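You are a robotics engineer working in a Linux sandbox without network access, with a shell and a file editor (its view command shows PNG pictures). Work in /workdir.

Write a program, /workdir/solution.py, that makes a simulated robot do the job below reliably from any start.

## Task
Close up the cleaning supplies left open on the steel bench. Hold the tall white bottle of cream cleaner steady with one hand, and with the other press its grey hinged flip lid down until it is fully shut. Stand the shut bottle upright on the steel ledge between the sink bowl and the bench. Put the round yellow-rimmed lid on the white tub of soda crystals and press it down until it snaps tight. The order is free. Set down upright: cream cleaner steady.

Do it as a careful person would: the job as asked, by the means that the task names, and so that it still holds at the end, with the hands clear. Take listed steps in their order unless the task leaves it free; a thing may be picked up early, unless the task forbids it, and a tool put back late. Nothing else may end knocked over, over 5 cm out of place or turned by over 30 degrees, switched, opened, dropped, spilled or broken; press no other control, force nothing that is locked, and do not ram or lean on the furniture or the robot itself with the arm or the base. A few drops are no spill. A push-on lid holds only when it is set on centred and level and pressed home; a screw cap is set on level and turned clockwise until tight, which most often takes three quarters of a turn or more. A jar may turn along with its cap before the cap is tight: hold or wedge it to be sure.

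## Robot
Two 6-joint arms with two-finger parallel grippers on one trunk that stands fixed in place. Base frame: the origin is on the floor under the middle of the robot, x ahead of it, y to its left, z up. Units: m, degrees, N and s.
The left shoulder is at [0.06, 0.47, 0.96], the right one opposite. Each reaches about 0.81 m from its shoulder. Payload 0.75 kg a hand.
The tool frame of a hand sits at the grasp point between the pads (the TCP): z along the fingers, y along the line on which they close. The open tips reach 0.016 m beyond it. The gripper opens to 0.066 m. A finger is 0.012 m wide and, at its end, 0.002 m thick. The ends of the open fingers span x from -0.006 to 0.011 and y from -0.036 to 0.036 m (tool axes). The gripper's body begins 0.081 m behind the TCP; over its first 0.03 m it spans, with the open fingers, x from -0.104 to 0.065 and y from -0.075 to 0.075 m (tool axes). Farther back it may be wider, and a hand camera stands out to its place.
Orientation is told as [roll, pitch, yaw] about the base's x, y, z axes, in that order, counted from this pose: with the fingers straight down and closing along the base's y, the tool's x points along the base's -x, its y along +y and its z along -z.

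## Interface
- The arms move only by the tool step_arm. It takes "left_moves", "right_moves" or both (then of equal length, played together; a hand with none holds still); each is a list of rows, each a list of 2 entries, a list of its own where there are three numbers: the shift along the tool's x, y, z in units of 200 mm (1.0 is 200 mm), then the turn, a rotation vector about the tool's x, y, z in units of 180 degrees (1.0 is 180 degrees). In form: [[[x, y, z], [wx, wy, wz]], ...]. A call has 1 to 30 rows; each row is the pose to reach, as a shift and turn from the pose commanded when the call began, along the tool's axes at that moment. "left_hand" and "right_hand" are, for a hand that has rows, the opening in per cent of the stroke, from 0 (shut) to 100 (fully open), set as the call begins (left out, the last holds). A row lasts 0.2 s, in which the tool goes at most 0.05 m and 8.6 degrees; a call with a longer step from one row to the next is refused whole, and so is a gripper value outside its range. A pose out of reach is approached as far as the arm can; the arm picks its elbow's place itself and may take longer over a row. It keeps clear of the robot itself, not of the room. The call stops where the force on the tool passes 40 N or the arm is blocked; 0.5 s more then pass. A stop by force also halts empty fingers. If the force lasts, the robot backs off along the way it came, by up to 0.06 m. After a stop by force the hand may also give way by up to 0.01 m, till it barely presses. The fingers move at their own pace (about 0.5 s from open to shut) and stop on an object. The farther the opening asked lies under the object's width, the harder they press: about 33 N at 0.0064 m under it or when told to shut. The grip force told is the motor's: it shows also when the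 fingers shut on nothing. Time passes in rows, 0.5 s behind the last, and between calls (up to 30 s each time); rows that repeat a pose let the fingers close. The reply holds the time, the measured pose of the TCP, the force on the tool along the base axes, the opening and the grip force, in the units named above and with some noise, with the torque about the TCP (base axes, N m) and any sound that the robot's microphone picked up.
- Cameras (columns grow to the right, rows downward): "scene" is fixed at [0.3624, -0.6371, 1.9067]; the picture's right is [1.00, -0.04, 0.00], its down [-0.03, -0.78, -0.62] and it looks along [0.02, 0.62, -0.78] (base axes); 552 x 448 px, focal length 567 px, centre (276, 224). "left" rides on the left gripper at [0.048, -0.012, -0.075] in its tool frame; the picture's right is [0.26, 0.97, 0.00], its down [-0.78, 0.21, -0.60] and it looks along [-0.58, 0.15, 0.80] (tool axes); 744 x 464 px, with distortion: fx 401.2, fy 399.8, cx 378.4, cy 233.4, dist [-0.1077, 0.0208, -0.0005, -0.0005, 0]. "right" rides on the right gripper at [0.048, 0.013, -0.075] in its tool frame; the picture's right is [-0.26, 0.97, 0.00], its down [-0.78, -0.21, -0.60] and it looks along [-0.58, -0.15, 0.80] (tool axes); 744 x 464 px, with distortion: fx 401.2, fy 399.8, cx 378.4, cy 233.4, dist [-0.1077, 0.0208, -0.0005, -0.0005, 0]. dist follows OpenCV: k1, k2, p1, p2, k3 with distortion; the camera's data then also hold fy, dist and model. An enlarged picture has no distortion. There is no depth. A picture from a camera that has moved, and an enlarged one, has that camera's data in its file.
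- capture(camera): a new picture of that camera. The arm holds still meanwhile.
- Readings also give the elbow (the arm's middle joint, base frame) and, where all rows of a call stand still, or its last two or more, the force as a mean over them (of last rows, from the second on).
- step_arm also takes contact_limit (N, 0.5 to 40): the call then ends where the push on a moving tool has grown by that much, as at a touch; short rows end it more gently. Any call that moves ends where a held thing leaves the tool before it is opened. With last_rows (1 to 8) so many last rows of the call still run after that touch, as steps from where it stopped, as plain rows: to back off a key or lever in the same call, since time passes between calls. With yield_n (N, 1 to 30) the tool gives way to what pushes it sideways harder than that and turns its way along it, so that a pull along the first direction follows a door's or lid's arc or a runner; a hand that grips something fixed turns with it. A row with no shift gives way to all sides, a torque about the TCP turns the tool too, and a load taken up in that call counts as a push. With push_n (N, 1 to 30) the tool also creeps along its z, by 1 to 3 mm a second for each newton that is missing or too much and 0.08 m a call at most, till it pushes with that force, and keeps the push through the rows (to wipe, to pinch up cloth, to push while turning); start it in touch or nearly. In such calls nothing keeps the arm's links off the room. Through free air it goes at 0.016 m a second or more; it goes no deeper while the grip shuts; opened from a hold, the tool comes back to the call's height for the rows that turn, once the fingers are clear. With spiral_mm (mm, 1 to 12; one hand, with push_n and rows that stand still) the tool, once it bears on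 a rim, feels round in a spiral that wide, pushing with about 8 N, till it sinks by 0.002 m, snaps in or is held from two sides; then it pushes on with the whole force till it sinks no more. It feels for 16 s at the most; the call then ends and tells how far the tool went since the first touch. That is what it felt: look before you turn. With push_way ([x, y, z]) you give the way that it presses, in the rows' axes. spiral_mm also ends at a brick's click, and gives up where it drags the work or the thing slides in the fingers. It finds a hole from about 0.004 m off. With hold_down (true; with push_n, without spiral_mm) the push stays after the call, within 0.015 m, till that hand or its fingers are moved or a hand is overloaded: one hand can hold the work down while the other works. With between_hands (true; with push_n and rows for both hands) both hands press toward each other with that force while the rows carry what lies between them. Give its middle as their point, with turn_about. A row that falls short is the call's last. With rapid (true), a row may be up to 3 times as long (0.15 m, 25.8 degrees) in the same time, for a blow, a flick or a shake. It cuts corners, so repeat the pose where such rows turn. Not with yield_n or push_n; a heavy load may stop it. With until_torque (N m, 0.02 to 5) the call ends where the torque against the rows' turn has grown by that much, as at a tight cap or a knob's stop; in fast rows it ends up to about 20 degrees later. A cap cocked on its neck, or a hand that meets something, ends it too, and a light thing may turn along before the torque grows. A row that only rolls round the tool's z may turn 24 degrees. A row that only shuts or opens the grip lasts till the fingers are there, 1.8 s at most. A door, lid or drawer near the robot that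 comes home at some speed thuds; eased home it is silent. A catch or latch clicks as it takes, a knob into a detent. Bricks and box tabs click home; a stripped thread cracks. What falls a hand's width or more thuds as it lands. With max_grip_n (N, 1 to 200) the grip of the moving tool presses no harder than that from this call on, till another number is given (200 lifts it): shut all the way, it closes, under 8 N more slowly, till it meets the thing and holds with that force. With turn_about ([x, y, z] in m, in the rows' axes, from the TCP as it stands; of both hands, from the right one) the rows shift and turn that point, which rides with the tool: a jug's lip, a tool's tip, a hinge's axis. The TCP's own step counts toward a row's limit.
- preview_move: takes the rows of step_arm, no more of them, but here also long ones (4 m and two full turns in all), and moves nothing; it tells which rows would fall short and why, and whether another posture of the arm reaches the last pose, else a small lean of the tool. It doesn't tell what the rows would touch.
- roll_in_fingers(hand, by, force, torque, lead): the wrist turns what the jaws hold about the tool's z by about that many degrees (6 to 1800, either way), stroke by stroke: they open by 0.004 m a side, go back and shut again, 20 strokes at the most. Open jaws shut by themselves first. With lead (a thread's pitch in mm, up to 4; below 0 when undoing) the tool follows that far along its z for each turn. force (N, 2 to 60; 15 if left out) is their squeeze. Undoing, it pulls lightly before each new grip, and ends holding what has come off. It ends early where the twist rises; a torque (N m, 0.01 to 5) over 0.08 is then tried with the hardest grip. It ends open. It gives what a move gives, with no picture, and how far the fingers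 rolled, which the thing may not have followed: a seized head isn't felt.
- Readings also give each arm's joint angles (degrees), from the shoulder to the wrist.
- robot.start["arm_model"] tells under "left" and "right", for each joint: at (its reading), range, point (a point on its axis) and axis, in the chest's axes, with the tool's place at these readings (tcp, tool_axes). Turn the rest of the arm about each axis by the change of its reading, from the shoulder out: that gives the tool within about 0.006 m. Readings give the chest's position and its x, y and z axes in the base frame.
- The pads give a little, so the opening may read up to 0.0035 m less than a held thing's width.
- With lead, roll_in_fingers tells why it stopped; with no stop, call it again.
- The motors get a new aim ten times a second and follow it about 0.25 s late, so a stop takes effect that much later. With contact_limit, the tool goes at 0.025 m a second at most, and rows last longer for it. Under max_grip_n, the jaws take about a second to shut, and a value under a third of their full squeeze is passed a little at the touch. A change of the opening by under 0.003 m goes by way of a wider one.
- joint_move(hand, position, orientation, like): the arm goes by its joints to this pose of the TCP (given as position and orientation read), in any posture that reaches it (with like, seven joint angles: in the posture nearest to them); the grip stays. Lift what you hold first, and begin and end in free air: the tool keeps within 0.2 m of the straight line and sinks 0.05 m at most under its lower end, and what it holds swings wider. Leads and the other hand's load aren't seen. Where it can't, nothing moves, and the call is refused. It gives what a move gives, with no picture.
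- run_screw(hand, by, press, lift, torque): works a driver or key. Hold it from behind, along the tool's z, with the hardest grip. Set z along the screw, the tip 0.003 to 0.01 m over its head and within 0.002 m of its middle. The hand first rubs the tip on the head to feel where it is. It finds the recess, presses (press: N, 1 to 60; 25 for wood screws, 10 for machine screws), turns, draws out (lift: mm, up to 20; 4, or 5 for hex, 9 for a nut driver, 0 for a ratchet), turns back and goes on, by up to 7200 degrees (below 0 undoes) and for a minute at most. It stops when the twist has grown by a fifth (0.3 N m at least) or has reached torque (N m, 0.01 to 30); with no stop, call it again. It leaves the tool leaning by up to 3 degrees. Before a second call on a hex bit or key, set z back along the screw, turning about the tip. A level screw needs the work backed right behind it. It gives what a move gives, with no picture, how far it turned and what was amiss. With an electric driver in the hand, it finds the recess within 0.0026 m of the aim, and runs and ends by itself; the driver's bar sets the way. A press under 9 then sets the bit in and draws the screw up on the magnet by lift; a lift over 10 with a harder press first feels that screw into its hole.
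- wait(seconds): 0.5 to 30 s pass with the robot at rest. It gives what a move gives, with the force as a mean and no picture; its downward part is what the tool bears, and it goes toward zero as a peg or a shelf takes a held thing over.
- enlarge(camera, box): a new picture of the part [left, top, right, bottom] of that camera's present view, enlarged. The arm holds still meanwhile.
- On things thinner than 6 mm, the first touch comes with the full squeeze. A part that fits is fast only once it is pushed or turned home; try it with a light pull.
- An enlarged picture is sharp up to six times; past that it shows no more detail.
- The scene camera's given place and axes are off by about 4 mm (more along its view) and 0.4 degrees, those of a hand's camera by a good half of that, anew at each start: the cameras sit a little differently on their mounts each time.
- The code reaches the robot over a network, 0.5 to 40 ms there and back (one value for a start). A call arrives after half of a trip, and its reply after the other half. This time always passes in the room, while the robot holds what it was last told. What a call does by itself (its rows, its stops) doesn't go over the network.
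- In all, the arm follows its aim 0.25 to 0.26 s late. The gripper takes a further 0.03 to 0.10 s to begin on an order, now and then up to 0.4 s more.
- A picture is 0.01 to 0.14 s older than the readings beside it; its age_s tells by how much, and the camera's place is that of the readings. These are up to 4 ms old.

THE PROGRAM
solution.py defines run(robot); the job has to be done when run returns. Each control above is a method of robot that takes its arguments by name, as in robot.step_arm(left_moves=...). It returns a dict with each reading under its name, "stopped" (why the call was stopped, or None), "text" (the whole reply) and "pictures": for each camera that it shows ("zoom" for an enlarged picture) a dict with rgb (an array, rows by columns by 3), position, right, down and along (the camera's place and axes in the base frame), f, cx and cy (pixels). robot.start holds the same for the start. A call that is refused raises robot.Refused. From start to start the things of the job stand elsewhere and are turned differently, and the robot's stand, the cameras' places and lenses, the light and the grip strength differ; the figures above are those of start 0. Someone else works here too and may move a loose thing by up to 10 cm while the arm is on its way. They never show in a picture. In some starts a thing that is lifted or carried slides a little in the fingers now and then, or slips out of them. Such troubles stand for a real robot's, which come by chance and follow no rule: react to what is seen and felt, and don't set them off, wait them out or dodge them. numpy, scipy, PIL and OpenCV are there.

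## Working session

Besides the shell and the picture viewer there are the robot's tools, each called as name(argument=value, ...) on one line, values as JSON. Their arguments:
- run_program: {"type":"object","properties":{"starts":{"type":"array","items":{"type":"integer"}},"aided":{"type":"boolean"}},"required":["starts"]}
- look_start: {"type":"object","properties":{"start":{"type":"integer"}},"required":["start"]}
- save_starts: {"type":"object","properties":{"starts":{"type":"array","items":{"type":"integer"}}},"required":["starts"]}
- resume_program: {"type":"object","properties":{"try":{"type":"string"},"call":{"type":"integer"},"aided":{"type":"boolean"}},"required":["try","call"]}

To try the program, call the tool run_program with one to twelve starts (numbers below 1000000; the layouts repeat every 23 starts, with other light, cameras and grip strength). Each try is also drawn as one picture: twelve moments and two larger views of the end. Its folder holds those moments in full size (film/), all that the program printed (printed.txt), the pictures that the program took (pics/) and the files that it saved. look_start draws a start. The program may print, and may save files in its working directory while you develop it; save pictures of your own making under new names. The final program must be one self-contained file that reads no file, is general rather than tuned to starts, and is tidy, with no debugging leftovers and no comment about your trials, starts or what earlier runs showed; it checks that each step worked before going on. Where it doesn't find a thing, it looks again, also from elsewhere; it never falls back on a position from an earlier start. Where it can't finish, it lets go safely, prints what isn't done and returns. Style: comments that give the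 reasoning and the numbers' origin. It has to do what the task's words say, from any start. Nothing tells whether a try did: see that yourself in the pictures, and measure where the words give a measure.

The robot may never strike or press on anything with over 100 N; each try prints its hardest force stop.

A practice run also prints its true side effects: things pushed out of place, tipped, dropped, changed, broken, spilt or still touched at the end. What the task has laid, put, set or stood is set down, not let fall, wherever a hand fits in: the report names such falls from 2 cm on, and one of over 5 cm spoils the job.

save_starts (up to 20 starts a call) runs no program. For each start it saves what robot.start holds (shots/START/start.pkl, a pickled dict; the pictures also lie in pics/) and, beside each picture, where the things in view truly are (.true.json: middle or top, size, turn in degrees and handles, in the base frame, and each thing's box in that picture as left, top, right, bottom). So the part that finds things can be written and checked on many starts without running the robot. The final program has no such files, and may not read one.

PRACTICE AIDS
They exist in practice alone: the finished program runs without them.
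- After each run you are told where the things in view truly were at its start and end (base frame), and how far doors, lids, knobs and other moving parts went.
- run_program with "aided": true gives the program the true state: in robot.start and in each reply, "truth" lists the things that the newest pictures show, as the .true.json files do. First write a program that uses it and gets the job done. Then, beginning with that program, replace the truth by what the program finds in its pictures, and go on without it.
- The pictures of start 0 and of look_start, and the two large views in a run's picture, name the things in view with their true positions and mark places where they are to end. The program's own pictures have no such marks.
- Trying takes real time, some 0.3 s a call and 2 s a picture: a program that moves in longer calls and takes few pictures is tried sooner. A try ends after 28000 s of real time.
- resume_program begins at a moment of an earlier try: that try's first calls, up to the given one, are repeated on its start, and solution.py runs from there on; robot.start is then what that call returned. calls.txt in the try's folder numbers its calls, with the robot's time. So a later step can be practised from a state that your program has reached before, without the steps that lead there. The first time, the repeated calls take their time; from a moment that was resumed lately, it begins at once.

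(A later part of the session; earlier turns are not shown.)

```bash
cd /workdir && cat src/a_head.py src/b_arm.py src/c_view.py
```

```text
import contextlib

import cv2
import numpy as np
from scipy import ndimage
from scipy.optimize import least_squares
from scipy.spatial.transform import Rotation

UP = np.array([0.0, 0.0, 1.0])


class Trouble(Exception):
    """A step could not be done; the text says which and why."""


def unit(v):
    v = np.asarray(v, float)
    return v / np.linalg.norm(v, axis=-1, keepdims=True)


def turn(vector):
    return Rotation.from_rotvec(vector).as_matrix()


def turn_of(matrix):
    return Rotation.from_matrix(matrix).as_rotvec()


def heading(angle):
    return np.array([np.cos(angle), np.sin(angle), 0.0])


def bearing(v):
    return float(np.arctan2(v[1], v[0]))


def wrap(angle):
    return (angle + np.pi) % (2 * np.pi) - np.pi


def levelled(normal):
    """The least turn that takes the base's z onto this normal."""
    axis = np.cross(UP, normal)
    size = np.linalg.norm(axis)
    return turn(axis / size * np.arctan2(size, normal[2])) if size > 1e-9 else np.eye(3)


# ---------------------------------------------------------------- arms

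# Link lengths as robot.start["arm_model"] gives them; they reproduce the readings to 0.3 mm.
SHOULDER = {"left": np.array([0.06, 0.47, 0.96]), "right": np.array([0.06, -0.47, 0.96])}
UPPER_ARM = np.array([0.05955, 0.0, 0.3])
FOREARM = 0.3
HAND = 0.1997
FLANGE_TO_TOOL = np.array([[0.0, 0.0, 1.0], [0.0, 1.0, 0.0], [-1.0, 0.0, 0.0]])
FINGERS_DOWN = np.diag([-1.0, 1.0, -1.0])
JOINT_RANGE = np.radians([[-170, 170], [-100, 67], [5, 175], [-170, 170], [-101, 122], [-170, 170]])
TIP = 0.016                                         # fingertips beyond the TCP
TIP_MIDDLE = np.array([0.0033, 0.0, TIP])           # of the shut fingertips, in tool axes
TIP_CORNER = np.array([0.0081, 0.0, TIP])           # their lowest point when the hand slopes
STROKE = 0.066


def tool_axes(azimuth, dip, roll=0.0):
    """Fingers along the azimuth and `dip` below level; with no roll the camera is underneath."""
    return (turn([0, 0, azimuth]) @ turn([0, dip - np.pi / 2, 0]) @ FINGERS_DOWN
            @ turn([0, 0, roll]))


def forward(side, q):
    upper = turn([0, 0, q[0]]) @ turn([0, q[1], 0])
    fore = upper @ turn([0, q[2] - np.pi / 2, 0])
    flange = fore @ turn([q[3], 0, 0]) @ turn([0, q[4], 0]) @ turn([q[5], 0, 0])
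    tcp = SHOULDER[side] + upper @ UPPER_ARM + FOREARM * fore[:, 0] + HAND * flange[:, 0]
    return tcp, flange @ FLANGE_TO_TOOL


def inverse(side, p, axes, like=np.zeros(6)):
    """Elbow-up joint angles with the wrist posture nearest to `like`; None if out of reach."""
    flange = axes @ FLANGE_TO_TOOL.T
    wrist = p - HAND * flange[:, 0] - SHOULDER[side]
    span, upper = np.linalg.norm(wrist), np.linalg.norm(UPPER_ARM)
    if not 0.05 < span < upper + FOREARM:
        return None
    rise = np.arcsin(wrist[2] / span)
    at_shoulder = np.arccos((upper ** 2 + span ** 2 - FOREARM ** 2) / (2 * upper * span))
    at_wrist = np.arccos((FOREARM ** 2 + span ** 2 - upper ** 2) / (2 * FOREARM * span))
    q0 = bearing(wrist)
    q1 = np.arctan2(UPPER_ARM[2], UPPER_ARM[0]) - rise - at_shoulder
    q2 = at_wrist - rise - q1 + np.pi / 2
    m = (turn([0, 0, q0]) @ turn([0, q1 + q2 - np.pi / 2, 0])).T @ flange
    q3, q4, q5 = np.arctan2(m[1, 0], -m[2, 0]), np.arccos(min(m[0, 0], 1)), np.arctan2(m[0, 1], m[0, 2])
    postures = (np.array([q0, q1, q2, q3, q4, q5]),
                np.array([q0, q1, q2, wrap(q3 + np.pi), -q4, wrap(q5 + np.pi)]))
    return min(postures, key=lambda q: np.abs(q - like).sum())


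def joint_lag(q):
    """How far friction keeps each joint from its command, after a move in the positive sense
    (first row) and in the negative sense. Fitted to free moves, good to 0.2 degrees; the
    shoulder lags most when it lifts the stretched arm."""
    elbow = (turn([0, q[1], 0]) @ UPPER_ARM)[0]
    lifting = 0.7 + 5.0 * elbow + 1.2 * np.sin(q[1] + q[2])
    return np.radians([[0.17, 0.1 - 1.6 * elbow, 0.03, 0.17, 0.17, 0.18],
                       [-0.15, -lifting, -0.85, -0.2, -0.45, -0.18]])


def between(a, b, share):
    return a[0] + share * (b[0] - a[0]), a[1] @ turn(share * turn_of(a[1].T @ b[1]))


def gap(a, b):
    return np.linalg.norm(b[0] - a[0]), np.linalg.norm(turn_of(a[1].T @ b[1]))


class Arm:
    """One arm: its readings, the pose last commanded, and moves that allow for joint friction."""

    def __init__(self, robot, side):
        self.robot, self.side = robot, side
        self.trim = np.zeros((2, 6))                # learnt on top of joint_lag
        self.load = np.zeros(6)                     # what a carried weight adds to it
        self.heard, self.stopped = "", None
        self.mounts = []                            # measured shifts of the camera on its mount
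        self.read(robot.start)
        self.home = self.pose
        self.calibrate(View(robot.start["pictures"][side]))
        self.anchor(robot.start)

    def read(self, reply):
        side = self.side
        self.p = np.array(reply[side + "_position"])
        self.axes = Rotation.from_euler("xyz", reply[side + "_orientation"], degrees=True).as_matrix() @ FINGERS_DOWN
        self.pose = (self.p, self.axes)
        self.force = np.array(reply[side + "_contact_force"])  #dbg
        self.width = reply[side + "_grip_width"]
        self.squeeze = reply[side + "_grip_force"]  #dbg
        self.heard += " ".join(line for line in reply["text"].splitlines() if line.startswith("heard"))
        told = np.radians(np.delete(reply[side + "_joint angles"], 2))
        if side == "left":                          # its yaw and roll joints are mirrored
            told *= [-1, 1, 1, -1, 1, -1]
        # The pose is told more finely than the joint angles are.
        q = inverse(side, self.p, self.axes, told)
        self.q = q if q is not None and np.abs(q - told).max() < 0.01 else told

    def anchor(self, reply):
        """Rows count from the commanded pose, which is never told. So, at first and whenever the
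        robot has cut a move short, command the pose of this reply."""
        self.command = self.pose
        self.lead = np.zeros(6)                     # how far the command is ahead of each joint
        position, orientation, like = (list(reply[f"{self.side}_{name}"])
                                       for name in ("position", "orientation", "joint angles"))
        with contextlib.suppress(self.robot.Refused):
            self.read(self.robot.joint_move(hand=self.side, position=position, orientation=orientation, like=like))

    def reaches(self, p, axes):
        """Whether the pose is in reach with the elbow still bent by 30 degrees."""
        q = inverse(self.side, p, axes, self.q)
        return q is not None and q[2] > 0.72 and bool(np.all((q > JOINT_RANGE[:, 0]) & (q < JOINT_RANGE[:, 1])))

    def plan(self, poses, speed):
        """Commands, one a row, that take the tool along straight lines through these poses."""
        way = [self.pose] + list(poses)
        rows = [max(d / (0.2 * speed), a / min(0.11, 1.2 * speed), 1e-6)
                for d, a in map(gap, way[:-1], way[1:])]
        marks = np.r_[0, np.cumsum(rows)]
        count = int(np.ceil(marks[-1])) + (2 if marks[-1] > 2 else 0)
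        steps = np.minimum(1, np.minimum(np.arange(1, count + 1), np.arange(count, 0, -1)) / 3)
        commands, q, lead, moved = [], self.q, self.lead.copy(), np.zeros(6)
        for mark in np.cumsum(steps) / steps.sum() * marks[-1]:
            k = min(np.searchsorted(marks, mark) - 1, len(rows) - 1)
            q_next = inverse(self.side, *between(way[k], way[k + 1], (mark - marks[k]) / rows[k]), q)
            if q_next is None:
                raise Trouble(f"the {self.side} arm cannot reach {np.round(way[k + 1][0], 3)}")
            change = wrap(q_next - q)
            moved = np.where(moved * change > 0, moved + change, change)
            q = q_next
            lag = joint_lag(q) + self.trim + self.load
            lead = np.where(moved > 4e-4, lag[0], np.where(moved < -4e-4, lag[1], lead))
            commands.append(forward(self.side, q + lead))
        return commands, q, lead, moved

    def send(self, commands, opening=None, **options):
        """Plays commanded poses. Returns False if the robot stopped the move."""
        poses = []
        for pose in commands:
            last = poses[-1] if poses else self.command
            d, a = gap(last, pose)
            parts = int(max(d / 0.048, a / 0.145)) + 1
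            poses += [between(last, pose, (k + 1) / parts) for k in range(parts)]
        if opening is not None:
            options[self.side + "_hand"] = float(np.clip(100 * opening / STROKE, 0, 100))
        calls = (len(poses) + 29) // 30
        for call in range(calls):
            part = poses[call * len(poses) // calls:(call + 1) * len(poses) // calls]
            p, axes = self.command
            options[self.side + "_moves"] = [[(axes.T @ (to - p) / 0.2).tolist(),
                                              (turn_of(axes.T @ turned) / np.pi).tolist()]
                                             for to, turned in part]
            reply = self.robot.step_arm(**options)
            self.read(reply)
            odd = [l for l in reply["text"].splitlines() if not l.startswith(("left_", "right_", "chest", "t:", "heard", "stops so far")) and "joints allow" not in l]  #dbg
            if odd: log("!!", odd)  #dbg
            self.stopped = reply["stopped"] or ("out of reach" if "short by" in reply["text"] else None)
            if self.stopped:
                self.anchor(reply)
                return False
            self.command = part[-1]
        return True

    def follow(self, poses, speed=0.15, opening=None, learn=0.0, **options):
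        """Moves through poses; `learn` is the share of the miss at the end that goes into the trim."""
        commands, q, self.lead, moved = self.plan(poses, speed)
        if not self.send(commands, opening, **options):
            return False
        miss = wrap(q - self.q)
        self.lead = self.lead + miss
        for j in np.flatnonzero(np.abs(moved) > 4e-4):
            if abs(q[4]) > 0.2 or j not in (3, 5):          # a straight wrist mixes its two rolls
                self.trim[int(moved[j] < 0), j] += learn * miss[j]
        self.trim = np.clip(self.trim, -0.012, 0.012)       # a blocked hand must not wind it up
        return True

    def move(self, p, axes=None, speed=0.15, opening=None, within=None):
        """Goes straight to a pose in free air; with `within` (m), corrects till it is that near."""
        goal = (np.array(p, float), self.axes if axes is None else axes)
        for attempt in range(4):
            if not self.follow([goal], speed, opening, learn=0.8 if attempt else 0.4):
                raise Trouble(f"the {self.side} arm was stopped: {self.stopped}")
            if within is None or np.linalg.norm(goal[0] - self.p) < within:
                break

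    def grip(self, opening, rows=2, **options):
        self.send([self.command] * rows, opening, **options)

    def relax(self):
        """Commands the pose that the hand has, so that it doesn't spring away when it lets go."""
        self.load, self.lead = np.zeros(6), joint_lag(self.q).mean(0)
        self.send([forward(self.side, self.q + self.lead)] * 2)

    def calibrate(self, view):
        if len(self.mounts) < 5 and self.width > STROKE - 0.001:
            shift = mount_shift(view, self.p, self.axes)
            if shift is not None:
                self.mounts.append(shift)

    def look(self):
        """A picture from the hand, with the camera put where it truly is from the fingers."""
        view = View(self.robot.capture(camera=self.side)["pictures"][self.side])
        self.calibrate(view)
        if self.mounts:
            view.eye = view.eye + self.axes @ np.median(self.mounts, axis=0)
        return view


# ---------------------------------------------------------------- pictures

class View:
    """A picture with its camera: from points to pixels and from pixels to rays."""

    def __init__(self, picture):
        self.rgb = np.asarray(picture["rgb"], np.float32)
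        self.eye = np.array(picture["position"], float)
        self.axes = np.array([picture["right"], picture["down"], picture["along"]], float).T
        self.focal = np.array([picture["f"], picture.get("fy") or picture["f"]], float)
        self.centre = np.array([picture["cx"], picture["cy"]], float) - 0.5
        dist = picture.get("dist")
        self.dist = np.zeros(5) if dist is None else np.array(dist, float)
        self.size = np.array(self.rgb.shape[1::-1])

    def bend(self, xy):
        k1, k2, p1, p2, k3 = self.dist
        x, y = xy[..., 0], xy[..., 1]
        r2 = np.minimum(x * x + y * y, 3.0)
        scale = 1 + r2 * (k1 + r2 * (k2 + r2 * k3))
        return np.stack([x * scale + 2 * p1 * x * y + p2 * (r2 + 2 * x * x),
                         y * scale + p1 * (r2 + 2 * y * y) + 2 * p2 * x * y], -1)

    def pixels(self, points):
        local = (np.asarray(points) - self.eye) @ self.axes
        return self.bend(local[..., :2] / np.maximum(local[..., 2:], 1e-3)) * self.focal + self.centre

    def rays(self, pixels):
        bent = (np.asarray(pixels, float) - self.centre) / self.focal
        xy = bent.copy()
        for _ in range(12 if self.dist.any() else 0):
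            xy += bent - self.bend(xy)
        return np.concatenate([xy, np.ones_like(xy[..., :1])], -1) @ self.axes.T

    def on_plane(self, pixels, point, normal=UP):
        rays = self.rays(pixels)
        return self.eye + rays * (((point - self.eye) @ normal) / (rays @ normal))[..., None]

    def turn(self, rotation, about):
        """Corrects the camera's pose by a turn about a point."""
        self.eye, self.axes = about + rotation @ (self.eye - about), rotation @ self.axes

    def inside(self, pixels, margin=1):
        return np.all((pixels >= margin) & (pixels <= self.size - 1 - margin), -1)


def sample(image, pixels):
    """The image's values at pixels given as an array of any shape."""
    flat = np.asarray(pixels, np.float32).reshape(-1, 2)
    count = len(flat)
    flat = np.concatenate([flat, np.zeros((-count % 256, 2), np.float32)]).reshape(-1, 256, 2)
    values = cv2.remap(image, flat[..., 0], flat[..., 1], cv2.INTER_LINEAR, borderMode=cv2.BORDER_REPLICATE)
    return values.reshape(-1, *image.shape[2:])[:count].reshape(pixels.shape[:-1] + image.shape[2:])


def ring(centre, radius, angles, normal=UP):
    axes = levelled(normal)
    spokes = np.cos(angles)[:, None] * axes[:, 0] + np.sin(angles)[:, None] * axes[:, 1]
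    return centre + np.multiply.outer(radius, spokes)


# The three edges that outline an open finger's end in its own camera, for the finger on +y
# (tool axes, m; fitted to the hand pictures): the tip, the far inner edge, the near outer edge.
FINGER_EDGES = np.array([[[-0.0015, 0.0330, 0.0161], [0.0081, 0.0330, 0.0161]],
                         [[-0.0015, 0.0330, 0.0161], [-0.0142, 0.0365, -0.0199]],
                         [[0.0081, 0.0359, 0.0161], [0.0124, 0.0443, -0.0045]]])


def mount_shift(view, p, axes):
    """Where the camera truly sits on its hand, from the outline of the open fingers.

    Returns the shift from its told place (tool axes), or None if the fingers don't stand out."""
    edges = np.concatenate([FINGER_EDGES, FINGER_EDGES * [1, -1, 1]])
    shares = np.linspace(0.12, 0.88, 14)[:, None]
    points = edges[:, None, 0] + shares * (edges[:, 1] - edges[:, 0])[:, None]
    light = cv2.GaussianBlur(np.log(view.rgb.mean(2) + 8), (0, 0), 0.8)

    def seen(points, shift):
        return view.pixels(p + (points - shift) @ axes.T)

    pixels = seen(points, 0)
    along = unit(pixels[:, -1] - pixels[:, 0])
    out = np.stack([-along[:, 1], along[:, 0]], 1)
    middles = np.repeat(seen(np.array([[0.002, 0.037, 0.003], [0.002, -0.037, 0.003]]), 0), 3, 0)
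    out = (out * np.sign(np.sum(out * (pixels[:, 7] - middles), 1))[:, None])[:, None]
    # The mounts are off by about 2 mm: search three times that.
    grid = np.mgrid[-6:6.1:0.5, -5:5.1:0.5, -8:8.1:2].reshape(3, -1).T / 1000
    pixels = seen(points[:, ::2], grid[:, None, None])
    step = sample(light, pixels + 2 * out) - sample(light, pixels - 2 * out)
    shift = grid[np.argmax(np.clip(step, -0.1, 0.25).sum((1, 2)))]
    offsets = np.arange(-4, 4.01, 0.25)
    for _ in range(2):
        pixels = seen(points, shift)
        across = sample(view.rgb.mean(2), pixels[:, :, None] + offsets[:, None] * out[:, None])
        slope = ndimage.gaussian_filter1d(across, 3, axis=2, order=1)
        found = pixels + offsets[slope.argmax(2)][..., None] * out
        good = slope.max(2) > 0.7
        if good[:3].sum() < 20 or good[3:].sum() < 20:
            return None
        fit = least_squares(lambda mm: np.r_[np.sum((seen(points, mm / 1000) - found) * out, 2)[good], 0.3 * mm],
                            shift * 1000, loss="cauchy", f_scale=0.7)
        shift = fit.x / 1000
    return shift if np.median(np.abs(fit.fun[:-3])) < 0.6 else None
```

```bash
cd /workdir && cat src/i_close.py src/z_main.py src/x_dbg.py
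```

```text
# ---------------------------------------------------------------- the tub's lid

# The lid is wider than the gripper opens, and flat on top. So it is slid till it juts out over the
# bench's edge and is pinched there, one finger over its rim and one under.
LABEL_OVER_SKIRT = 0.0075                           # the pictures give the label's plane
TOP_OVER_LABEL = 0.0025
INSET = 0.020                                       # its middle stays this far behind the edge
BITE = 0.012
SET_BACK = 0.018                                    # set down off centre, the lower finger clears the tub


class Watch:
    """A camera that stands still and sees the tub, and the lid at it, in enlarged pictures."""

    def __init__(self, robot, left):
        self.robot, self.left = robot, left
        self.camera = self.wide = self.tub = self.level = None

    def find_tub(self):
        """Looks for the open tub with the scene camera, or else with the left hand's."""
        for camera, spread in (("scene", 0.007), ("left", 0.1)):
            if camera == "left":
                self.left.move([0.28, 0.14, 1.25], tool_axes(np.radians(-57), np.radians(55)), speed=0.25)
            self.camera, self.wide = camera, View(self.robot.capture(camera=camera)["pictures"][camera])
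            if any(self.measure(place, spread) for _, place in spot_tubs(self.wide, TUB_REGION, 0.25, 0.0015)):
                return
        raise Trouble("the open tub is not to be seen")

    def enlarged(self, place):
        half = max(0.1 * self.wide.focal[0] / np.linalg.norm(place - self.wide.eye), self.wide.size[1] / 12)
        pixel = np.clip(self.wide.pixels(place - 0.025 * UP), half, self.wide.size - half)
        box = [int(x) for x in np.r_[pixel - half, pixel + half]]
        return View(self.robot.enlarge(camera=self.camera, box=box)["pictures"]["zoom"])

    def measure(self, place, spread):
        """Finds the open tub's rim near this place. It is level, which corrects the camera's tilt."""
        view = self.enlarged(place)
        score, place = spot_tubs(view, place, 0.02, 0.001)[0]
        found = fit_tub(view, place, spread)
        log("tub", round(score, 2), found)  #dbg
        if found is None or score < 0.6 or abs(found[0][2] - place[2]) > 0.06:      # other things score under 0.45
            return False
        self.tub, self.level = found[0], levelled(found[1]).T
        return True

    def lid(self):
        """The lid's label from the middle of the rim, and its normal; None if it isn't at the tub."""
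        view = self.enlarged(self.tub)
        view.turn(self.level, self.tub)
        score, place = spot_tubs(view, self.tub, 0.02, 0.0005, covered=True)[0]
        found = find_lid(view, self.tub[2] + 0.01, UP, 0.2)
        log("  watch: tub", round(score, 2), np.round(1000 * (place - self.tub), 1), "lid", found and (np.round(1000 * (found[0] - self.tub), 1), np.degrees(found[1][:2]).round(1), found[2]))  #dbg
        tell(self.robot, "lid", "tub")  #dbg
        if score < 0.3:
            raise Trouble("the tub has been moved")
        if np.linalg.norm(place - self.tub) > 0.003:            # the stripes alone are good to 2 mm
            self.tub = place
        return None if found is None else (found[0] - self.tub, found[1])

    def lid_lies_on_tub(self):
        with contextlib.suppress(Trouble):
            seen = self.tub is not None and self.lid()
            return bool(seen) and np.linalg.norm(seen[0]) < 0.045
        return False


def see_lid(arm, height, normal=UP):
    """The lid from the hand, or None. The hand's tilt is read wrong by some degrees, which the
    lid's known normal shows: returns the corrected middle, that error and the corrected view."""
    view = arm.look()
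    found = find_lid(view, height, normal)
    if found is None:
        return None
    error = levelled(found[1]) @ levelled(normal).T
    view.turn(error.T, arm.p)
    log("  lid", arm.p + error.T @ (found[0] - arm.p), np.degrees(found[1][:2]).round(1), found[2])  #dbg
    return arm.p + error.T @ (found[0] - arm.p), error, view


def survey(arm, x=0.27, y=-0.3):
    """Points the right camera down at the front of the bench, from above all that stands on it."""
    arm.move([x, y, 1.13], tool_axes(np.radians(15), np.radians(107)), speed=0.25, opening=STROKE)


def look_for_front(robot, arm):
    """The x of the bench's front edge."""
    for y in (-0.33, -0.42):
        survey(arm, y=y)
        front = find_edge(arm.look(), y, 0.12)
        if front is not None:
            return front
    front = find_edge(View(robot.capture(camera="scene")["pictures"]["scene"]), -0.05, 0.012)
    if front is None:
        raise Trouble("the bench's edge is not to be seen")
    return front


def look_for_lid(arm, front, doubt):
    """The lid on the bench, and the x of the front edge before it. The lid may hide the edge, so
    an edge counts only within `doubt` of the known one."""
    for x, y in ((0.27, -0.3), (0.27, -0.22), (0.27, -0.4), (0.35, -0.32), (0.25, -0.14)):
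        survey(arm, x, y)
        seen = see_lid(arm, BENCH_TOP + LABEL_OVER_SKIRT)
        if seen is not None and abs(seen[0][2] - BENCH_TOP) < 0.04:
            # The lid shows the hand's tilt and the height of the bench, and so the edge more truly.
            lid, _, view = seen
            view.eye = view.eye + (BENCH_TOP + LABEL_OVER_SKIRT - lid[2]) * UP
            edge = find_edge(view, lid[1], 0.12)
            return lid, front if edge is None or abs(edge - front) > doubt else edge
    raise Trouble("the tub's lid is not to be seen on the bench")


def hover_over_lid(arm, lid, normal=UP, azimuth=None):
    """Looks at the lid from near by, with the fingers as steep as the arm can work there.
    Returns its middle, in the hand's own readings, and the hand's axes."""
    for _ in range(2):
        out = heading(bearing(lid - SHOULDER[arm.side]) if azimuth is None else azimuth)
        for dip in (75, 65, 55, 45, 35):
            axes = tool_axes(bearing(out), np.radians(dip))
            place = lid - axes @ [-0.025, 0, 0.12]
            if arm.reaches(place, axes) and arm.reaches(lid + 0.06 * out + 0.05 * UP, axes):
                break
        arm.move(place, axes, speed=0.2, opening=STROKE)
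        seen = see_lid(arm, lid[2], normal)
        if seen is None:
            break
        before, lid = lid, seen[0]
        if np.linalg.norm(lid - before) < 0.04:
            return lid, axes
    raise Trouble("the tub's lid is not where it was")


def drag_lid(arm, lid, axes, shift):
    """Slides the lid with a fingertip on its top. That needs no room beside it, but the tip slips."""
    top = lid + TOP_OVER_LABEL * UP - axes @ TIP_CORNER
    arm.move(top + 0.02 * UP, axes, opening=0.0)
    arm.follow([(top - 0.007 * UP, axes)], speed=0.03)
    say(arm, "touch", round(1000 * (arm.p[2] - top[2]), 1))  #dbg
    # Aiming 5 mm under the touch keeps some 6 N on it.
    arm.follow([(arm.p - 0.005 * UP + shift, axes)], speed=0.05)
    say(arm, "dragged")  #dbg
    arm.move(arm.p + 0.04 * UP, axes)


def shove_lid(arm, lid, axes, shift, height, opening):
    """Pushes the lid by its rim, with the fingertips at this height. Parted, they keep it on course."""
    way = unit(shift)
    reach = np.sqrt(LID_RADIUS ** 2 - (opening / 2) ** 2) + 0.005
    touch = np.r_[(lid - reach * way)[:2], height] - axes @ TIP_MIDDLE
    arm.move(touch - 0.016 * way + 0.035 * UP, axes, opening=opening)
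    arm.move(touch - 0.016 * way, axes, speed=0.04)
    arm.move(touch + shift, axes, speed=0.025 + 0.2 * np.linalg.norm(shift))
    say(arm, "shoved", np.round(1000 * shift))  #dbg
    arm.move(touch + shift - 0.01 * way, axes, speed=0.05)
    arm.move(arm.p + 0.04 * UP, axes)


def way_to_edge(lid, front, tub):
    """The shift that takes the lid to the edge and past the tub, and whether the hand has room to
    push it from behind."""
    def room(shift, behind, needed):
        path = lid + np.linspace(0, 1, 12)[:, None] * shift - behind * unit(shift)
        return np.linalg.norm((path - tub)[:, :2], axis=1).min() - needed

    slants = sorted(np.linspace(-0.7, 0.7, 15), key=abs)
    shifts = [(front + INSET - lid[0]) * np.array([1, slant, 0]) for slant in slants]
    # The gripper's rail is 0.15 m wide and passes at the height of the rim.
    rooms = [(min(room(shift, 0, LID_RADIUS + RIM_RADIUS), 0.03), min(room(shift, 0.045, 0.075 + RIM_RADIUS), 0.015))
             for shift in shifts]
    best = int(np.argmax([min(lid_room - 0.015, hand_room) for lid_room, hand_room in rooms]))
    if min(rooms[best]) < -0.008:
        return shifts[int(np.argmax([lid_room for lid_room, _ in rooms]))], False
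    return shifts[best], True


def slide_to_edge(arm, front, tub):
    """Slides the lid till it juts out over the edge; returns where it then lies."""
    doubt = 0.045                                   # what a tilt of 8 degrees made of the first sight
    for _ in range(6):
        lid, front = look_for_lid(arm, front, doubt)
        doubt = 0.012
        log("inset", round(1000 * (lid[0] - front)))  #dbg
        tell(arm.robot, "lid", "tub", cam="right")  #dbg
        if lid[0] - front < INSET + 0.008:
            return lid
        shift, from_behind = way_to_edge(lid, front, tub)
        near, axes = hover_over_lid(arm, lid, azimuth=bearing(-shift) if from_behind else None)
        if np.linalg.norm((near - lid)[:2]) > 0.025:
            continue                                # it has been moved meanwhile
        if from_behind:
            shove_lid(arm, near, axes, shift, near[2] - 0.002, 0.04)
        else:
            drag_lid(arm, near, axes, shift * min(1, 0.06 / np.linalg.norm(shift)))
    raise Trouble("the tub's lid would not slide to the edge")


def holds_lid(arm):
    return 0.004 < arm.width < 0.015


def pinch_lid(arm, lid):
    """Pinches the jutting rim. Returns the hand's axes that will hold the lid level."""
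    # The wrist needs 0.24 m of room from the shoulder's axis; the hand comes as square as that allows.
    for azimuth in np.radians([-10, -15, -20, -25, -30, -35, -40]):
        ahead = heading(azimuth)
        if np.linalg.norm((lid - 0.25 * ahead - SHOULDER[arm.side])[:2]) > 0.24:
            break
    # Sloping by 18 degrees, the hand's body stays clear of the robot's own table.
    axes = tool_axes(azimuth, np.radians(18), -np.pi / 2)
    arm.move(lid - 0.1 * ahead + 0.12 * UP, axes, speed=0.2, opening=STROKE)
    place = lid - 0.095 * ahead + 0.04 * UP
    arm.move(place, axes)
    seen = see_lid(arm, lid[2])
    if seen is None or np.linalg.norm((seen[0] - lid)[:2]) > 0.035:
        raise Trouble("the tub's lid is not where it was")
    lid, error, _ = seen
    pinch = lid - (LID_RADIUS - BITE) * ahead - (LABEL_OVER_SKIRT - 0.005) * UP - axes @ TIP_MIDDLE
    arm.move(pinch - 0.035 * ahead + 0.01 * UP, error @ axes, opening=0.036)
    arm.move(pinch - 0.025 * ahead, error @ axes, speed=0.05, within=0.002)
    arm.move(pinch, error @ axes, speed=0.03)
    say(arm, "at rim", np.round(1000 * (arm.p - pinch), 1))  #dbg
    arm.grip(0.0, rows=5)
    say(arm, "pinched")  #dbg
    if not holds_lid(arm):
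        raise Trouble("the fingers missed the lid's rim")
    return error @ tool_axes(azimuth, 0.0, -np.pi / 2)


def carry_lid(arm, poses, speed):
    for _ in range(3):
        arrived = arm.follow(poses, speed)
        if not holds_lid(arm):
            raise Trouble("the lid slipped out of the fingers")
        if arrived:
            return
        poses = poses[-1:]
    raise Trouble(f"the lid met something: {arm.stopped}")


def lower_lid(arm, watch, level):
    """Steers the pinched lid down onto the rim by what the watching camera sees."""
    ahead = unit(level[:, 2] * [1, 1, 0])
    for clearance in (0.028, 0.014, 0.014, 0.014, None):
        seen = watch.lid()
        if seen is None:
            raise Trouble("the held lid is not to be seen over the tub")
        offset, normal = seen
        height = (offset - LID_RADIUS * levelled(normal) @ ahead)[2] - LABEL_OVER_SKIRT     # at the fingers
        miss = (offset + SET_BACK * ahead) * [1, 1, 0]
        log("  gap", round(1000 * height, 1), "miss", np.round(1000 * miss, 1))  #dbg
        if clearance is None or height < 0.02 and np.linalg.norm(miss) < 0.003:
            break
        carry_lid(arm, [(arm.p - miss + (clearance - height) * UP, level)], 0.04)
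    if np.linalg.norm(miss) > 0.007:
        raise Trouble("the lid could not be brought over the tub")
    carry_lid(arm, [(arm.p - miss - height * UP, level)], 0.02)
    say(arm, "laid")  #dbg


def lay_lid_on_tub(arm, watch, level):
    """Lays the pinched lid on the rim, a little short of the middle; failing that, back where it was."""
    ahead = unit(level[:, 2] * [1, 1, 0])
    start, pinched = arm.pose
    # It may droop by 10 degrees in the fingers: 45 mm over the rim, its far side still clears it.
    high = start[2] + TUB_HEIGHT + 0.045
    # Inward first: if it slips out then, it falls on the bench and not past its edge.
    inward = start + 0.05 * ahead
    way_up = [(start + 0.02 * UP, pinched), (inward + 0.04 * UP, pinched), (np.r_[inward[:2], high], level)]
    over = watch.tub - (SET_BACK + LID_RADIUS - BITE + TIP) * ahead
    try:
        carry_lid(arm, way_up, 0.1)
        say(arm, "lifted")  #dbg
        carry_lid(arm, [(np.r_[over[:2], high], level)], 0.12)
        lower_lid(arm, watch, level)
    except Trouble:
        if holds_lid(arm):
            arm.follow([(np.r_[arm.p[:2], high], level), *way_up[::-1], (start + 0.006 * ahead, pinched)], 0.08)
        raise
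    finally:
        arm.grip(0.05, rows=4)
        arm.move(arm.p - 0.045 * ahead, speed=0.05)
        arm.move(np.r_[arm.p[:2], high + 0.04], level)


def press_lid_home(arm, watch):
    """Nudges the lid till it drops over the rim, and presses it till it snaps."""
    presses_seated = 0
    for _ in range(6):
        arm.move(*arm.home, speed=0.25)             # out of the watching camera's way
        seen = watch.lid()
        if seen is None or np.linalg.norm(seen[0]) > 0.045:
            raise Trouble("the lid does not lie on the tub")
        offset, normal = seen
        tilt, off = np.arccos(normal[2]), np.linalg.norm(offset[:2])
        seated = tilt < 0.03 and off < 0.008
        # Seated and twice pressed with some 30 N, it is home even if the snap went unheard.
        if seated and ("snap" in arm.heard or presses_seated >= 2):
            return
        presses_seated = presses_seated + 1 if seated else 0
        lid, axes = hover_over_lid(arm, watch.tub + offset, normal)
        if not seated:
            # Off centre, it hangs down on the side where it juts out. Pushed from there, its skirt
            # guides it round the rim; the last 6 mm only slide the tub along.
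            way = -unit(offset * [1, 1, 0] / 0.008 + normal * [1, 1, 0] / 0.1)
            shove_lid(arm, lid, axes, (off + 0.006) * way, lid[2] - LID_RADIUS * tilt - LABEL_OVER_SKIRT, 0.0)
            lid = lid + (off + 0.002) * way
        top = lid + TOP_OVER_LABEL * UP - axes @ TIP_CORNER
        arm.heard = ""
        arm.move(top + 0.02 * UP, axes, opening=0.0)
        for depth in (0.012, 0.02, 0.028):
            arm.follow([(top - depth * UP, axes)], speed=0.025)
            say(arm, "press")  #dbg
            if "snap" in arm.heard or arm.stopped:
                break
        arm.move(top + 0.06 * UP, axes, speed=0.08)
    raise Trouble("the lid did not snap onto the tub")


# ---------------------------------------------------------------- the job

def persist(robot, what, tries, step, recover=None):
    """Tries a step; after a failure it makes the hands safe and begins anew. True if it worked."""
    for _ in range(tries):
        try:
            step()
            return True
        except (Trouble, robot.Refused) as trouble:
            print(f"{what}: {trouble}")
            log(f"TROUBLE {what}: {trouble}")  #dbg
        if recover is not None:
            persist(robot, what, 1, recover)
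    return False


class Job:
    def __init__(self, robot):
        self.robot = robot
        self.left, self.right = Arm(robot, "left"), Arm(robot, "right")
        self.watch = Watch(robot, self.left)
        self.front = self.ledge = None

    def look_around(self):
        self.front = look_for_front(self.robot, self.right)
        self.ledge = look_for_ledge(self.robot, self.left, self.front)

    def withdraw_right(self):
        right = self.right
        right.move(np.r_[right.p[:2], max(right.p[2] + 0.02, 1.1)])
        right.move(right.p + 0.05 * unit((SHOULDER["right"] - right.p) * [1, 1, 0]))
        right.move(*right.home, speed=0.25)

    def leave_bottle(self):
        self.withdraw_right()
        back_off(self.left, 0.075)

    def close_tub(self):
        right, watch = self.right, self.watch
        right.move(*right.home, speed=0.25)
        if not watch.lid_lies_on_tub():
            watch.find_tub()
            lid = slide_to_edge(right, self.front, watch.tub)
            lay_lid_on_tub(right, watch, pinch_lid(right, lid))
        press_lid_home(right, watch)


def run(robot):
    job = Job(robot)
    left, right = job.left, job.right
    persist(robot, "looking around", 2, job.look_around)
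    done = {"the flip lid is not shut": persist(robot, "flip lid", 4, lambda: shut_flip_lid(left, right, job.front, job.ledge), job.leave_bottle)}
    done["the bottle does not stand on the ledge"] = job.ledge is not None and persist(
        robot, "ledge", 4, lambda: stand_on_ledge(left, job.ledge), lambda: back_off(left, 0.03))
    persist(robot, "left arm", 2, lambda: left.move(*left.home, speed=0.25, opening=STROKE))
    done["the tub is not closed"] = job.front is not None and persist(robot, "tub", 4, job.close_tub, job.withdraw_right)
    persist(robot, "right arm", 2, lambda: right.move(*right.home, speed=0.25, opening=STROKE))
    missing = [text for text, ok in done.items() if not ok]
    print("Not done: " + "; ".join(missing) if missing else "All done.")
np.set_printoptions(precision=4,suppress=True,linewidth=200)
import pickle
D=np.radians
def log(*x):
    with open('log.txt','a') as f: print(*x,file=f)
def truth(reply): return {t['name']:t for t in reply.get('truth',[])}
def say(a,tag='',*more):
    log(tag,a.side,a.p,'c-p',np.round((a.command[0]-a.p)*1000),'F',a.force.round(),'w',a.width,'q',np.round(np.degrees(a.q)),a.stopped or '',a.heard,*more)
def tell(robot,*names,cam='scene'):
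    if 'truth' not in robot.start: return
    T=truth(robot.capture(camera=cam))
    for k,t in T.items():
        if any(k.endswith(n) for n in names) and not (k.endswith('flip lid') and 'flip lid' not in names): log('      TRUE',k,{k:v for k,v in t.items() if k in('centre','tilt','now')})
```

```bash
cd /workdir && cat src/h_bottle.py src/g_bench.py
```

```text
# ---------------------------------------------------------------- the bottle

COLLAR_GRIP = np.array([0.002, 0.0, 0.006])         # where the collar's middle is held, in tool axes
HOLDING_DIP = np.radians(20)                        # any steeper, the fingers meet the flip lid
PRESSING_DIPS = np.radians([28, 24, 20, 16])        # flatter reaches farther; at 12 the finger lies flat
HANDS_APART = np.radians(52)                        # least azimuth of each hand when both are at the cap
BOTTLE_LOAD = np.radians([0, -0.85, -0.55, 0, -0.5, 0])     # measured extra lag of the joints
CARRY_HEIGHT = 0.016                                # a bottle that slips from here stays standing
CARRY_SPEED = 0.05


def see_collar(arm, expected):
    """The picture, the collar's middle and its axis. The collar has to be about where expected."""
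    view = arm.look()
    found = fit_collar(view, expected) if np.linalg.norm(expected - arm.p) < 0.1 else None
    found = found or find_collar(view, expected[2], 0.45)
    if found is None:
        raise Trouble(f"the {arm.side} camera does not see the bottle's cap")
    log("  collar", arm.side, found[0], "in tool", np.round(1000 * arm.axes.T @ (found[0] - arm.p), 1))  #dbg
    return view, *found


def look_out(arm, azimuth, radius):
    """Points the hand outward from its shoulder, from over the height of the bottle."""
    azimuth = np.radians(azimuth)
    arm.move(SHOULDER[arm.side] + radius * heading(azimuth) + 0.27 * UP, tool_axes(azimuth, np.radians(32)),
             speed=0.25, opening=STROKE)


def search_bottle(left):
    """Roughly where the cap is."""
    for azimuth, radius in ((-52, 0.28), (-64, 0.3), (-38, 0.3), (-22, 0.3), (-76, 0.32), (-52, 0.38)):
        look_out(left, azimuth, radius)
        found = find_collar(left.look(), BENCH_TOP + COLLAR_OVER_FOOT, 0.7)
        log("search", azimuth, found and found[0])  #dbg
        if found is not None:
            return found[0]
    raise Trouble("no standing bottle is to be seen")


def azimuth_to(arm, collar):
    """Straight out from the shoulder, but leaving room for the other hand at the cap."""
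    azimuth = bearing(collar - SHOULDER[arm.side])
    return max(azimuth, HANDS_APART) if arm.side == "right" else min(azimuth, -HANDS_APART)


def face_collar(arm, collar, azimuth):
    """Brings the open hand to 0.16 m from the cap and returns the collar as seen from there."""
    for _ in range(3):
        place = np.r_[(collar - 0.16 * heading(azimuth))[:2], BENCH_TOP + COLLAR_OVER_FOOT + 0.04]
        arm.move(place, tool_axes(azimuth, PRESSING_DIPS[0]), speed=0.2, opening=STROKE)
        before, collar = collar, see_collar(arm, collar)[1]
        if np.linalg.norm((collar - before)[:2]) < 0.04:
            return collar
    raise Trouble("the bottle does not stay in one place")


def close_in(arm, collar, axes):
    """Looks at the cap from 55 mm before the grip. Its width tells the distance, and a thing
    behind it can make it look wider: so it looks from a step aside, too, till two views agree."""
    place, sightings = collar - axes @ (COLLAR_GRIP + [0, 0, 0.055]), []
    for aside in (0.0, 0.012, -0.012, 0.02):
        arm.move(place + aside * axes[:, 1], axes, speed=0.08)
        view, seen, up = see_collar(arm, collar)
        if np.linalg.norm(seen - collar) > 0.025:
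            raise Trouble("the bottle has been moved")
        for other in sightings:
            if np.linalg.norm(seen - other) < 0.003:
                return view, (seen + other) / 2, up
        sightings.append(seen)
    return view, np.median(sightings, axis=0), up


def holds_collar(arm):
    return 0.027 < arm.width < 0.036


def grip_collar(arm, collar, axes):
    arm.move(collar - axes @ (COLLAR_GRIP + [0, 0, 0.015]), axes, speed=0.08)
    view, seen, _ = see_collar(arm, collar)
    if np.linalg.norm(seen - collar) > 0.015:
        raise Trouble("the bottle has been moved")
    ray = unit(seen - view.eye)
    arm.move(seen + ray * (ray @ (collar - seen)) - axes @ COLLAR_GRIP, axes, speed=0.04, within=0.002)
    arm.grip(0.0, rows=4)
    say(arm, "grip")  #dbg
    if not holds_collar(arm):
        raise Trouble("the fingers missed the bottle's collar")


def back_off(arm, distance=0.1):
    """Opens the hand and draws it back along its fingers."""
    arm.relax()
    arm.grip(STROKE, rows=3)
    arm.move(arm.p - distance * arm.axes[:, 2], speed=0.1)


def take_bottle(left, collar):
    """Grips the collar with the arm pointing straight at it, as it carries best."""
    azimuth = bearing(collar - SHOULDER[left.side])
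    holding = tool_axes(azimuth, HOLDING_DIP)
    grip_collar(left, close_in(left, face_collar(left, collar, azimuth), holding)[1], holding)


def set_bottle_down(arm, height):
    """Lowers the held bottle till it stands, from about this height of the hand on, and lets go."""
    for depth in (0.012, 0.024, 0.036):
        if not holds_collar(arm):
            break
        goal = np.r_[arm.p[:2], height - depth]
        arm.follow([(goal, arm.axes)], speed=0.025)
        say(arm, "down", height - depth)  #dbg
        if arm.p[2] > goal[2] + 0.006:
            break
    back_off(arm, 0.075)


def carry_bottle(arm, way, ledge):
    """Carries the held bottle low through these places, stands it at the last and lets go."""
    start, held = arm.pose

    def pose(place):
        axes = turn([0, 0, bearing(place - SHOULDER[arm.side]) - bearing(held[:, 2])]) @ held
        return np.r_[(place - axes @ COLLAR_GRIP)[:2], start[2] + CARRY_HEIGHT], axes

    def surface(y):
        return LEDGE_TOP if y > ledge[1] - LEDGE_TO_JOINT + 0.03 else BENCH_TOP

    arm.load = BOTTLE_LOAD
    try:
        for leg in [(start + CARRY_HEIGHT * UP, held), *map(pose, way)]:
            for _ in range(4):
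                # After a stop the arm has sagged: lift again before going on.
                lift = [(np.r_[arm.p[:2], leg[0][2]], arm.axes)] if arm.stopped else []
                arrived = arm.follow(lift + [leg], CARRY_SPEED, learn=0.5)
                say(arm, "carry", round(1000 * (arm.p[2] - start[2])))  #dbg
                if not holds_collar(arm):
                    raise Trouble("the bottle slipped out of the fingers")
                if arrived and abs(arm.p[2] - leg[0][2]) < 0.005:
                    break
            if not arrived:
                raise Trouble(f"the bottle met something: {arm.stopped}")
    finally:
        set_bottle_down(arm, start[2] + surface(arm.p[1]) - surface(start[1]))


def pressing_axes(right, collar, spare=0.0):
    """The steepest hand that reaches over the cap and `spare` farther, or None."""
    azimuth = azimuth_to(right, collar)
    beyond = np.r_[(collar + (0.02 + spare) * heading(azimuth))[:2], BENCH_TOP + COLLAR_OVER_FOOT + 0.08]
    hands = (tool_axes(azimuth, dip) for dip in PRESSING_DIPS)
    return next((axes for axes in hands if right.reaches(beyond, axes)), None)


def bring_in_reach(left, right, collar, front, ledge):
    """Moves a bottle that the right hand can't reach to the nearest free place where it can."""
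    scene = View(left.robot.capture(camera="scene")["pictures"]["scene"])
    tub = spot_tubs(scene, TUB_REGION, 0.25, 0.0015)[0][1]
    shifts = np.mgrid[-0.25:0.05:0.01, -0.25:0.01:0.01, 0:1].reshape(3, -1).T
    for shift in sorted(shifts, key=np.linalg.norm):
        # The bottle's foot reaches 0.042 m from its axis; 0.03 m more allow for what is seen wrong.
        place = collar + shift
        path = collar + np.linspace(0.3, 1, 8)[:, None] * shift
        if (place[0] > front + 0.072 and place[1] < ledge[1] - LEDGE_TO_JOINT - 0.05
                and np.linalg.norm((path - tub)[:, :2], axis=1).min() > RIM_RADIUS + 0.072
                and pressing_axes(right, place, spare=0.02) is not None):
            log("bring to", place, "tub", tub)  #dbg
            take_bottle(left, collar)
            carry_bottle(left, [place], ledge)
            return place
    raise Trouble("there is no free place where both hands reach the bottle")


def press_flip_lid(right, shut, axes, hinge):
    """Presses the flip lid down to where the hand is at `shut`. True if it got there."""
    # Pressed from straight above, a lid this far open may fall back: sweep it over from the hinge's side.
    back = heading(hinge)
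    right.move(shut + 0.03 * back + 0.03 * UP, axes, speed=0.08, within=0.002)
    right.follow([(shut - 0.004 * back, axes)], speed=0.03)
    say(right, "swept")  #dbg
    for depth in (0.008, 0.014, 0.02):              # the arm gives about 1 mm for each newton
        right.follow([(shut - 0.004 * back - depth * UP, axes)], speed=0.02)
        say(right, "pressed", round(1000 * (right.p[2] - shut[2]), 1))  #dbg
        if "click" in right.heard or right.stopped:
            break
    home = abs(right.p[2] - shut[2]) < 0.005
    right.move(shut + 0.02 * UP, axes, speed=0.06)
    return home


def shut_flip_lid(left, right, front, ledge):
    """Holds the bottle by its collar with the left hand and presses the flip lid shut with the
    right. Ends with the left hand still holding it."""
    collar = search_bottle(left)
    collar = face_collar(left, collar, azimuth_to(left, collar))
    if pressing_axes(right, collar) is None:
        collar = bring_in_reach(left, right, collar, front, ledge)
        collar = face_collar(left, collar, azimuth_to(left, collar))
    holding, pressing = tool_axes(azimuth_to(left, collar), HOLDING_DIP), pressing_axes(right, collar, spare=-0.01)
    if pressing is None:
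        raise Trouble("the bottle stands out of the right hand's reach")

    # Each hand's readings are off in their own way, so each measures the cap for itself. The right
    # one does so first: its open fingers would be in the way of the left ones.
    azimuth = azimuth_to(right, collar)
    view, cap, up = close_in(right, face_collar(right, collar, azimuth), pressing)
    if np.linalg.norm((cap - collar)[:2]) > 0.045:
        raise Trouble("the bottle has been moved")
    hinges, angles = np.radians(np.arange(0, 360, 7.5)), np.radians([0, 10, 20, 30, 40, 50, 60, 75, 90])
    scores = flip_lid_scores(view, cap, up, hinges, angles)
    shut = cap + (HINGE[1] + CUP_SPAN[1]) * UP - pressing @ TIP_CORNER
    waiting = shut - 0.07 * heading(azimuth) + 0.035 * UP
    right.move(waiting, pressing, opening=0.0)

    view, collar, up = close_in(left, collar, holding)
    scores += flip_lid_scores(view, collar, up, hinges, angles)
    hinge, angle = np.unravel_index(scores.argmax(), scores.shape)
    log("hinge", np.degrees(wrap(hinges[hinge])).round(), "open", np.degrees(angles[angle]).round(), scores.max().round(2), "dip", np.degrees(np.arcsin(-pressing[2, 2])).round())  #dbg
    grip_collar(left, collar, holding)
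    right.heard = ""
    home = press_flip_lid(right, shut, pressing, hinges[hinge])
    right.move(waiting - 0.06 * heading(azimuth), pressing)
    # A catch that had taken before gives no click.
    if "click" not in right.heard and not (angles[angle] == 0 and home):
        raise Trouble("the flip lid did not click shut")


def stand_on_ledge(left, ledge):
    """Takes the bottle, held or not, to the ledge and checks that it stands there."""
    # The side toward the bench has the more room; 0.68 m is as far as the arm carries well.
    goal = ledge - [0, 0.005, 0]
    goal[0] = min(goal[0], SHOULDER["left"][0] + np.sqrt(0.68 ** 2 - (goal - SHOULDER["left"])[1] ** 2))
    if not holds_collar(left):
        take_bottle(left, search_bottle(left))
    # First across to the ledge, then along it: the dish rack stands in the corner between.
    carry_bottle(left, [np.r_[min(left.p[0], goal[0]), goal[1:]], goal], ledge)
    _, collar, up = see_collar(left, left.p + left.axes @ (COLLAR_GRIP + [0, 0, 0.075]))
    log("stands", np.round(1000 * (collar - goal)), up); tell(left.robot, "bottle", "flip lid", cam="left")  #dbg
    if abs(collar[1] - goal[1]) > 0.025 or abs(collar[0] - goal[0]) > 0.05 or up[2] < np.cos(0.2):
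        raise Trouble("the bottle does not stand upright on the ledge")


def look_for_ledge(robot, left, front):
    """The ledge in the scene camera, or else in the left hand's; that hand has to be empty."""
    look_out(left, -52, 0.28)                       # clear of the lines that are looked for
    ledge = find_ledge(View(robot.capture(camera="scene")["pictures"]["scene"]), front, 0.012)
    if ledge is None:
        left.move(*left.home, speed=0.25)
        left.move([front + 0.08, 0.29, 1.06], tool_axes(np.radians(-25), np.radians(65)), opening=0.0)
        ledge = find_ledge(left.look(), front, 0.1)
        left.move(*left.home, opening=STROKE)
    log("ledge", ledge)  #dbg
    if ledge is None:
        raise Trouble("the ledge is not to be seen")
    return ledge


# ---------------------------------------------------------------- the bench and the ledge in pictures

# The fitted furniture, measured once. Where the robot stands in front of it is found anew.
BENCH_TOP = 0.888
LEDGE_TOP = 0.880
LEDGE_FROM_FRONT = 0.355                            # its middle, from the front edge of the bench
LEDGE_TO_BOWL = 0.075                               # from its middle to the bowl, on the left
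LEDGE_TO_JOINT = 0.110                              # and to the joint with the bench, on the right
STRIP = 0.002                                       # the pitch at which lines are searched for


def strips(view, origin, along, length, width):
    """Log brightness on a level patch: rows run along `along`, and follow each other leftward."""
    across, ahead = np.mgrid[0:width:STRIP, 0:length:2 * STRIP]
    pixels = view.pixels(origin + ahead[..., None] * along + across[..., None] * np.cross(UP, along))
    light = sample(np.log(cv2.GaussianBlur(view.rgb.mean(2), (0, 0), 0.6) + 8), pixels)
    return np.where(view.inside(pixels), ndimage.uniform_filter1d(light, 3, axis=1), np.nan)


def rises(light, rows):
    """How much brighter it is so many rows on than so many rows back."""
    rise = np.roll(light, -rows, 0) - np.roll(light, rows, 0)
    rise[:rows] = rise[-rows:] = np.nan
    return rise


def find_edge(view, y, slant):
    """The x of the bench's front edge at this y, or None. The edge runs within `slant` (rad) of
    the base's y."""
    scores, nearest = [], 0.18
    for angle in np.arange(-slant, slant + 1e-6, 0.006):
        along = np.cross(heading(angle), UP)
        light = strips(view, np.array([nearest, y, BENCH_TOP]) - 0.25 * along, along, 0.5, 0.34)
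        # The steel is brighter than the cupboard under it, and has no lines of its own for 0.11 m.
        rise = np.minimum(np.fmax(rises(light, 2), 2 * (light - np.roll(light, 2, 0))), rises(light, 6) + 0.05)
        share = np.nan_to_num(np.clip(rise / 0.25, 0, 1)).mean(1)
        lines = np.nan_to_num(np.clip(np.abs(rises(light, 1)) / 0.25, 0, 1)).mean(1)
        scores.append([share[k] - lines[k + 5:k + 55].max() for k in range(len(lines) - 40)])
    score = np.max(scores, axis=0)
    # Marks on the steel score under 0.12. The robot's own table may score more, but it ends
    # nearer, so the farthest edge is the one.
    edges = np.flatnonzero((score > 0.22) & (score == ndimage.maximum_filter1d(score, 19)))
    log("edges", nearest + STRIP * edges, score[edges])  #dbg
    return nearest + STRIP * edges[-1] if len(edges) else None


def find_ledge(view, front, slant):
    """The middle of the ledge, from the bowl's edge and the joint on either side of it; or None."""
    best = (0.1, None)
    for angle in np.arange(-slant, slant + 1e-6, 0.006):
        along = heading(angle)
        origin = np.array([front + 0.03, -0.05, LEDGE_TOP + 0.003])
        light = strips(view, origin, along, 0.5, 0.6)
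        bowl = np.nan_to_num(np.clip(-rises(light, 2)[:, 25:] / 0.15, 0, 1))
        groove = np.minimum(np.roll(light, 2, 0), np.roll(light, -2, 0)) - light
        joint = np.nan_to_num(np.clip(groove / 0.06, 0, 1))
        bowl, joint = (ndimage.maximum_filter1d(x.mean(1) - ndimage.median_filter(x.mean(1), 21), 5) for x in (bowl, joint))
        rows = np.arange(round(LEDGE_TO_JOINT / STRIP), len(bowl) - round(LEDGE_TO_BOWL / STRIP))
        score = np.sqrt(np.maximum(bowl[rows + round(LEDGE_TO_BOWL / STRIP)], 0)
                        * np.maximum(joint[rows - round(LEDGE_TO_JOINT / STRIP)], 0))
        row = rows[score.argmax()]
        if score.max() > max(best[0], 1.4 * score[np.abs(rows - row) > 10].max()):
            # The ledge runs along the base's x: take its y where it was seen best, near the front.
            y = (origin + 0.2 * along + row * STRIP * np.cross(UP, along))[1]
            best = (score.max(), np.array([front + LEDGE_FROM_FRONT, y, LEDGE_TOP]))
    return best[1]
```

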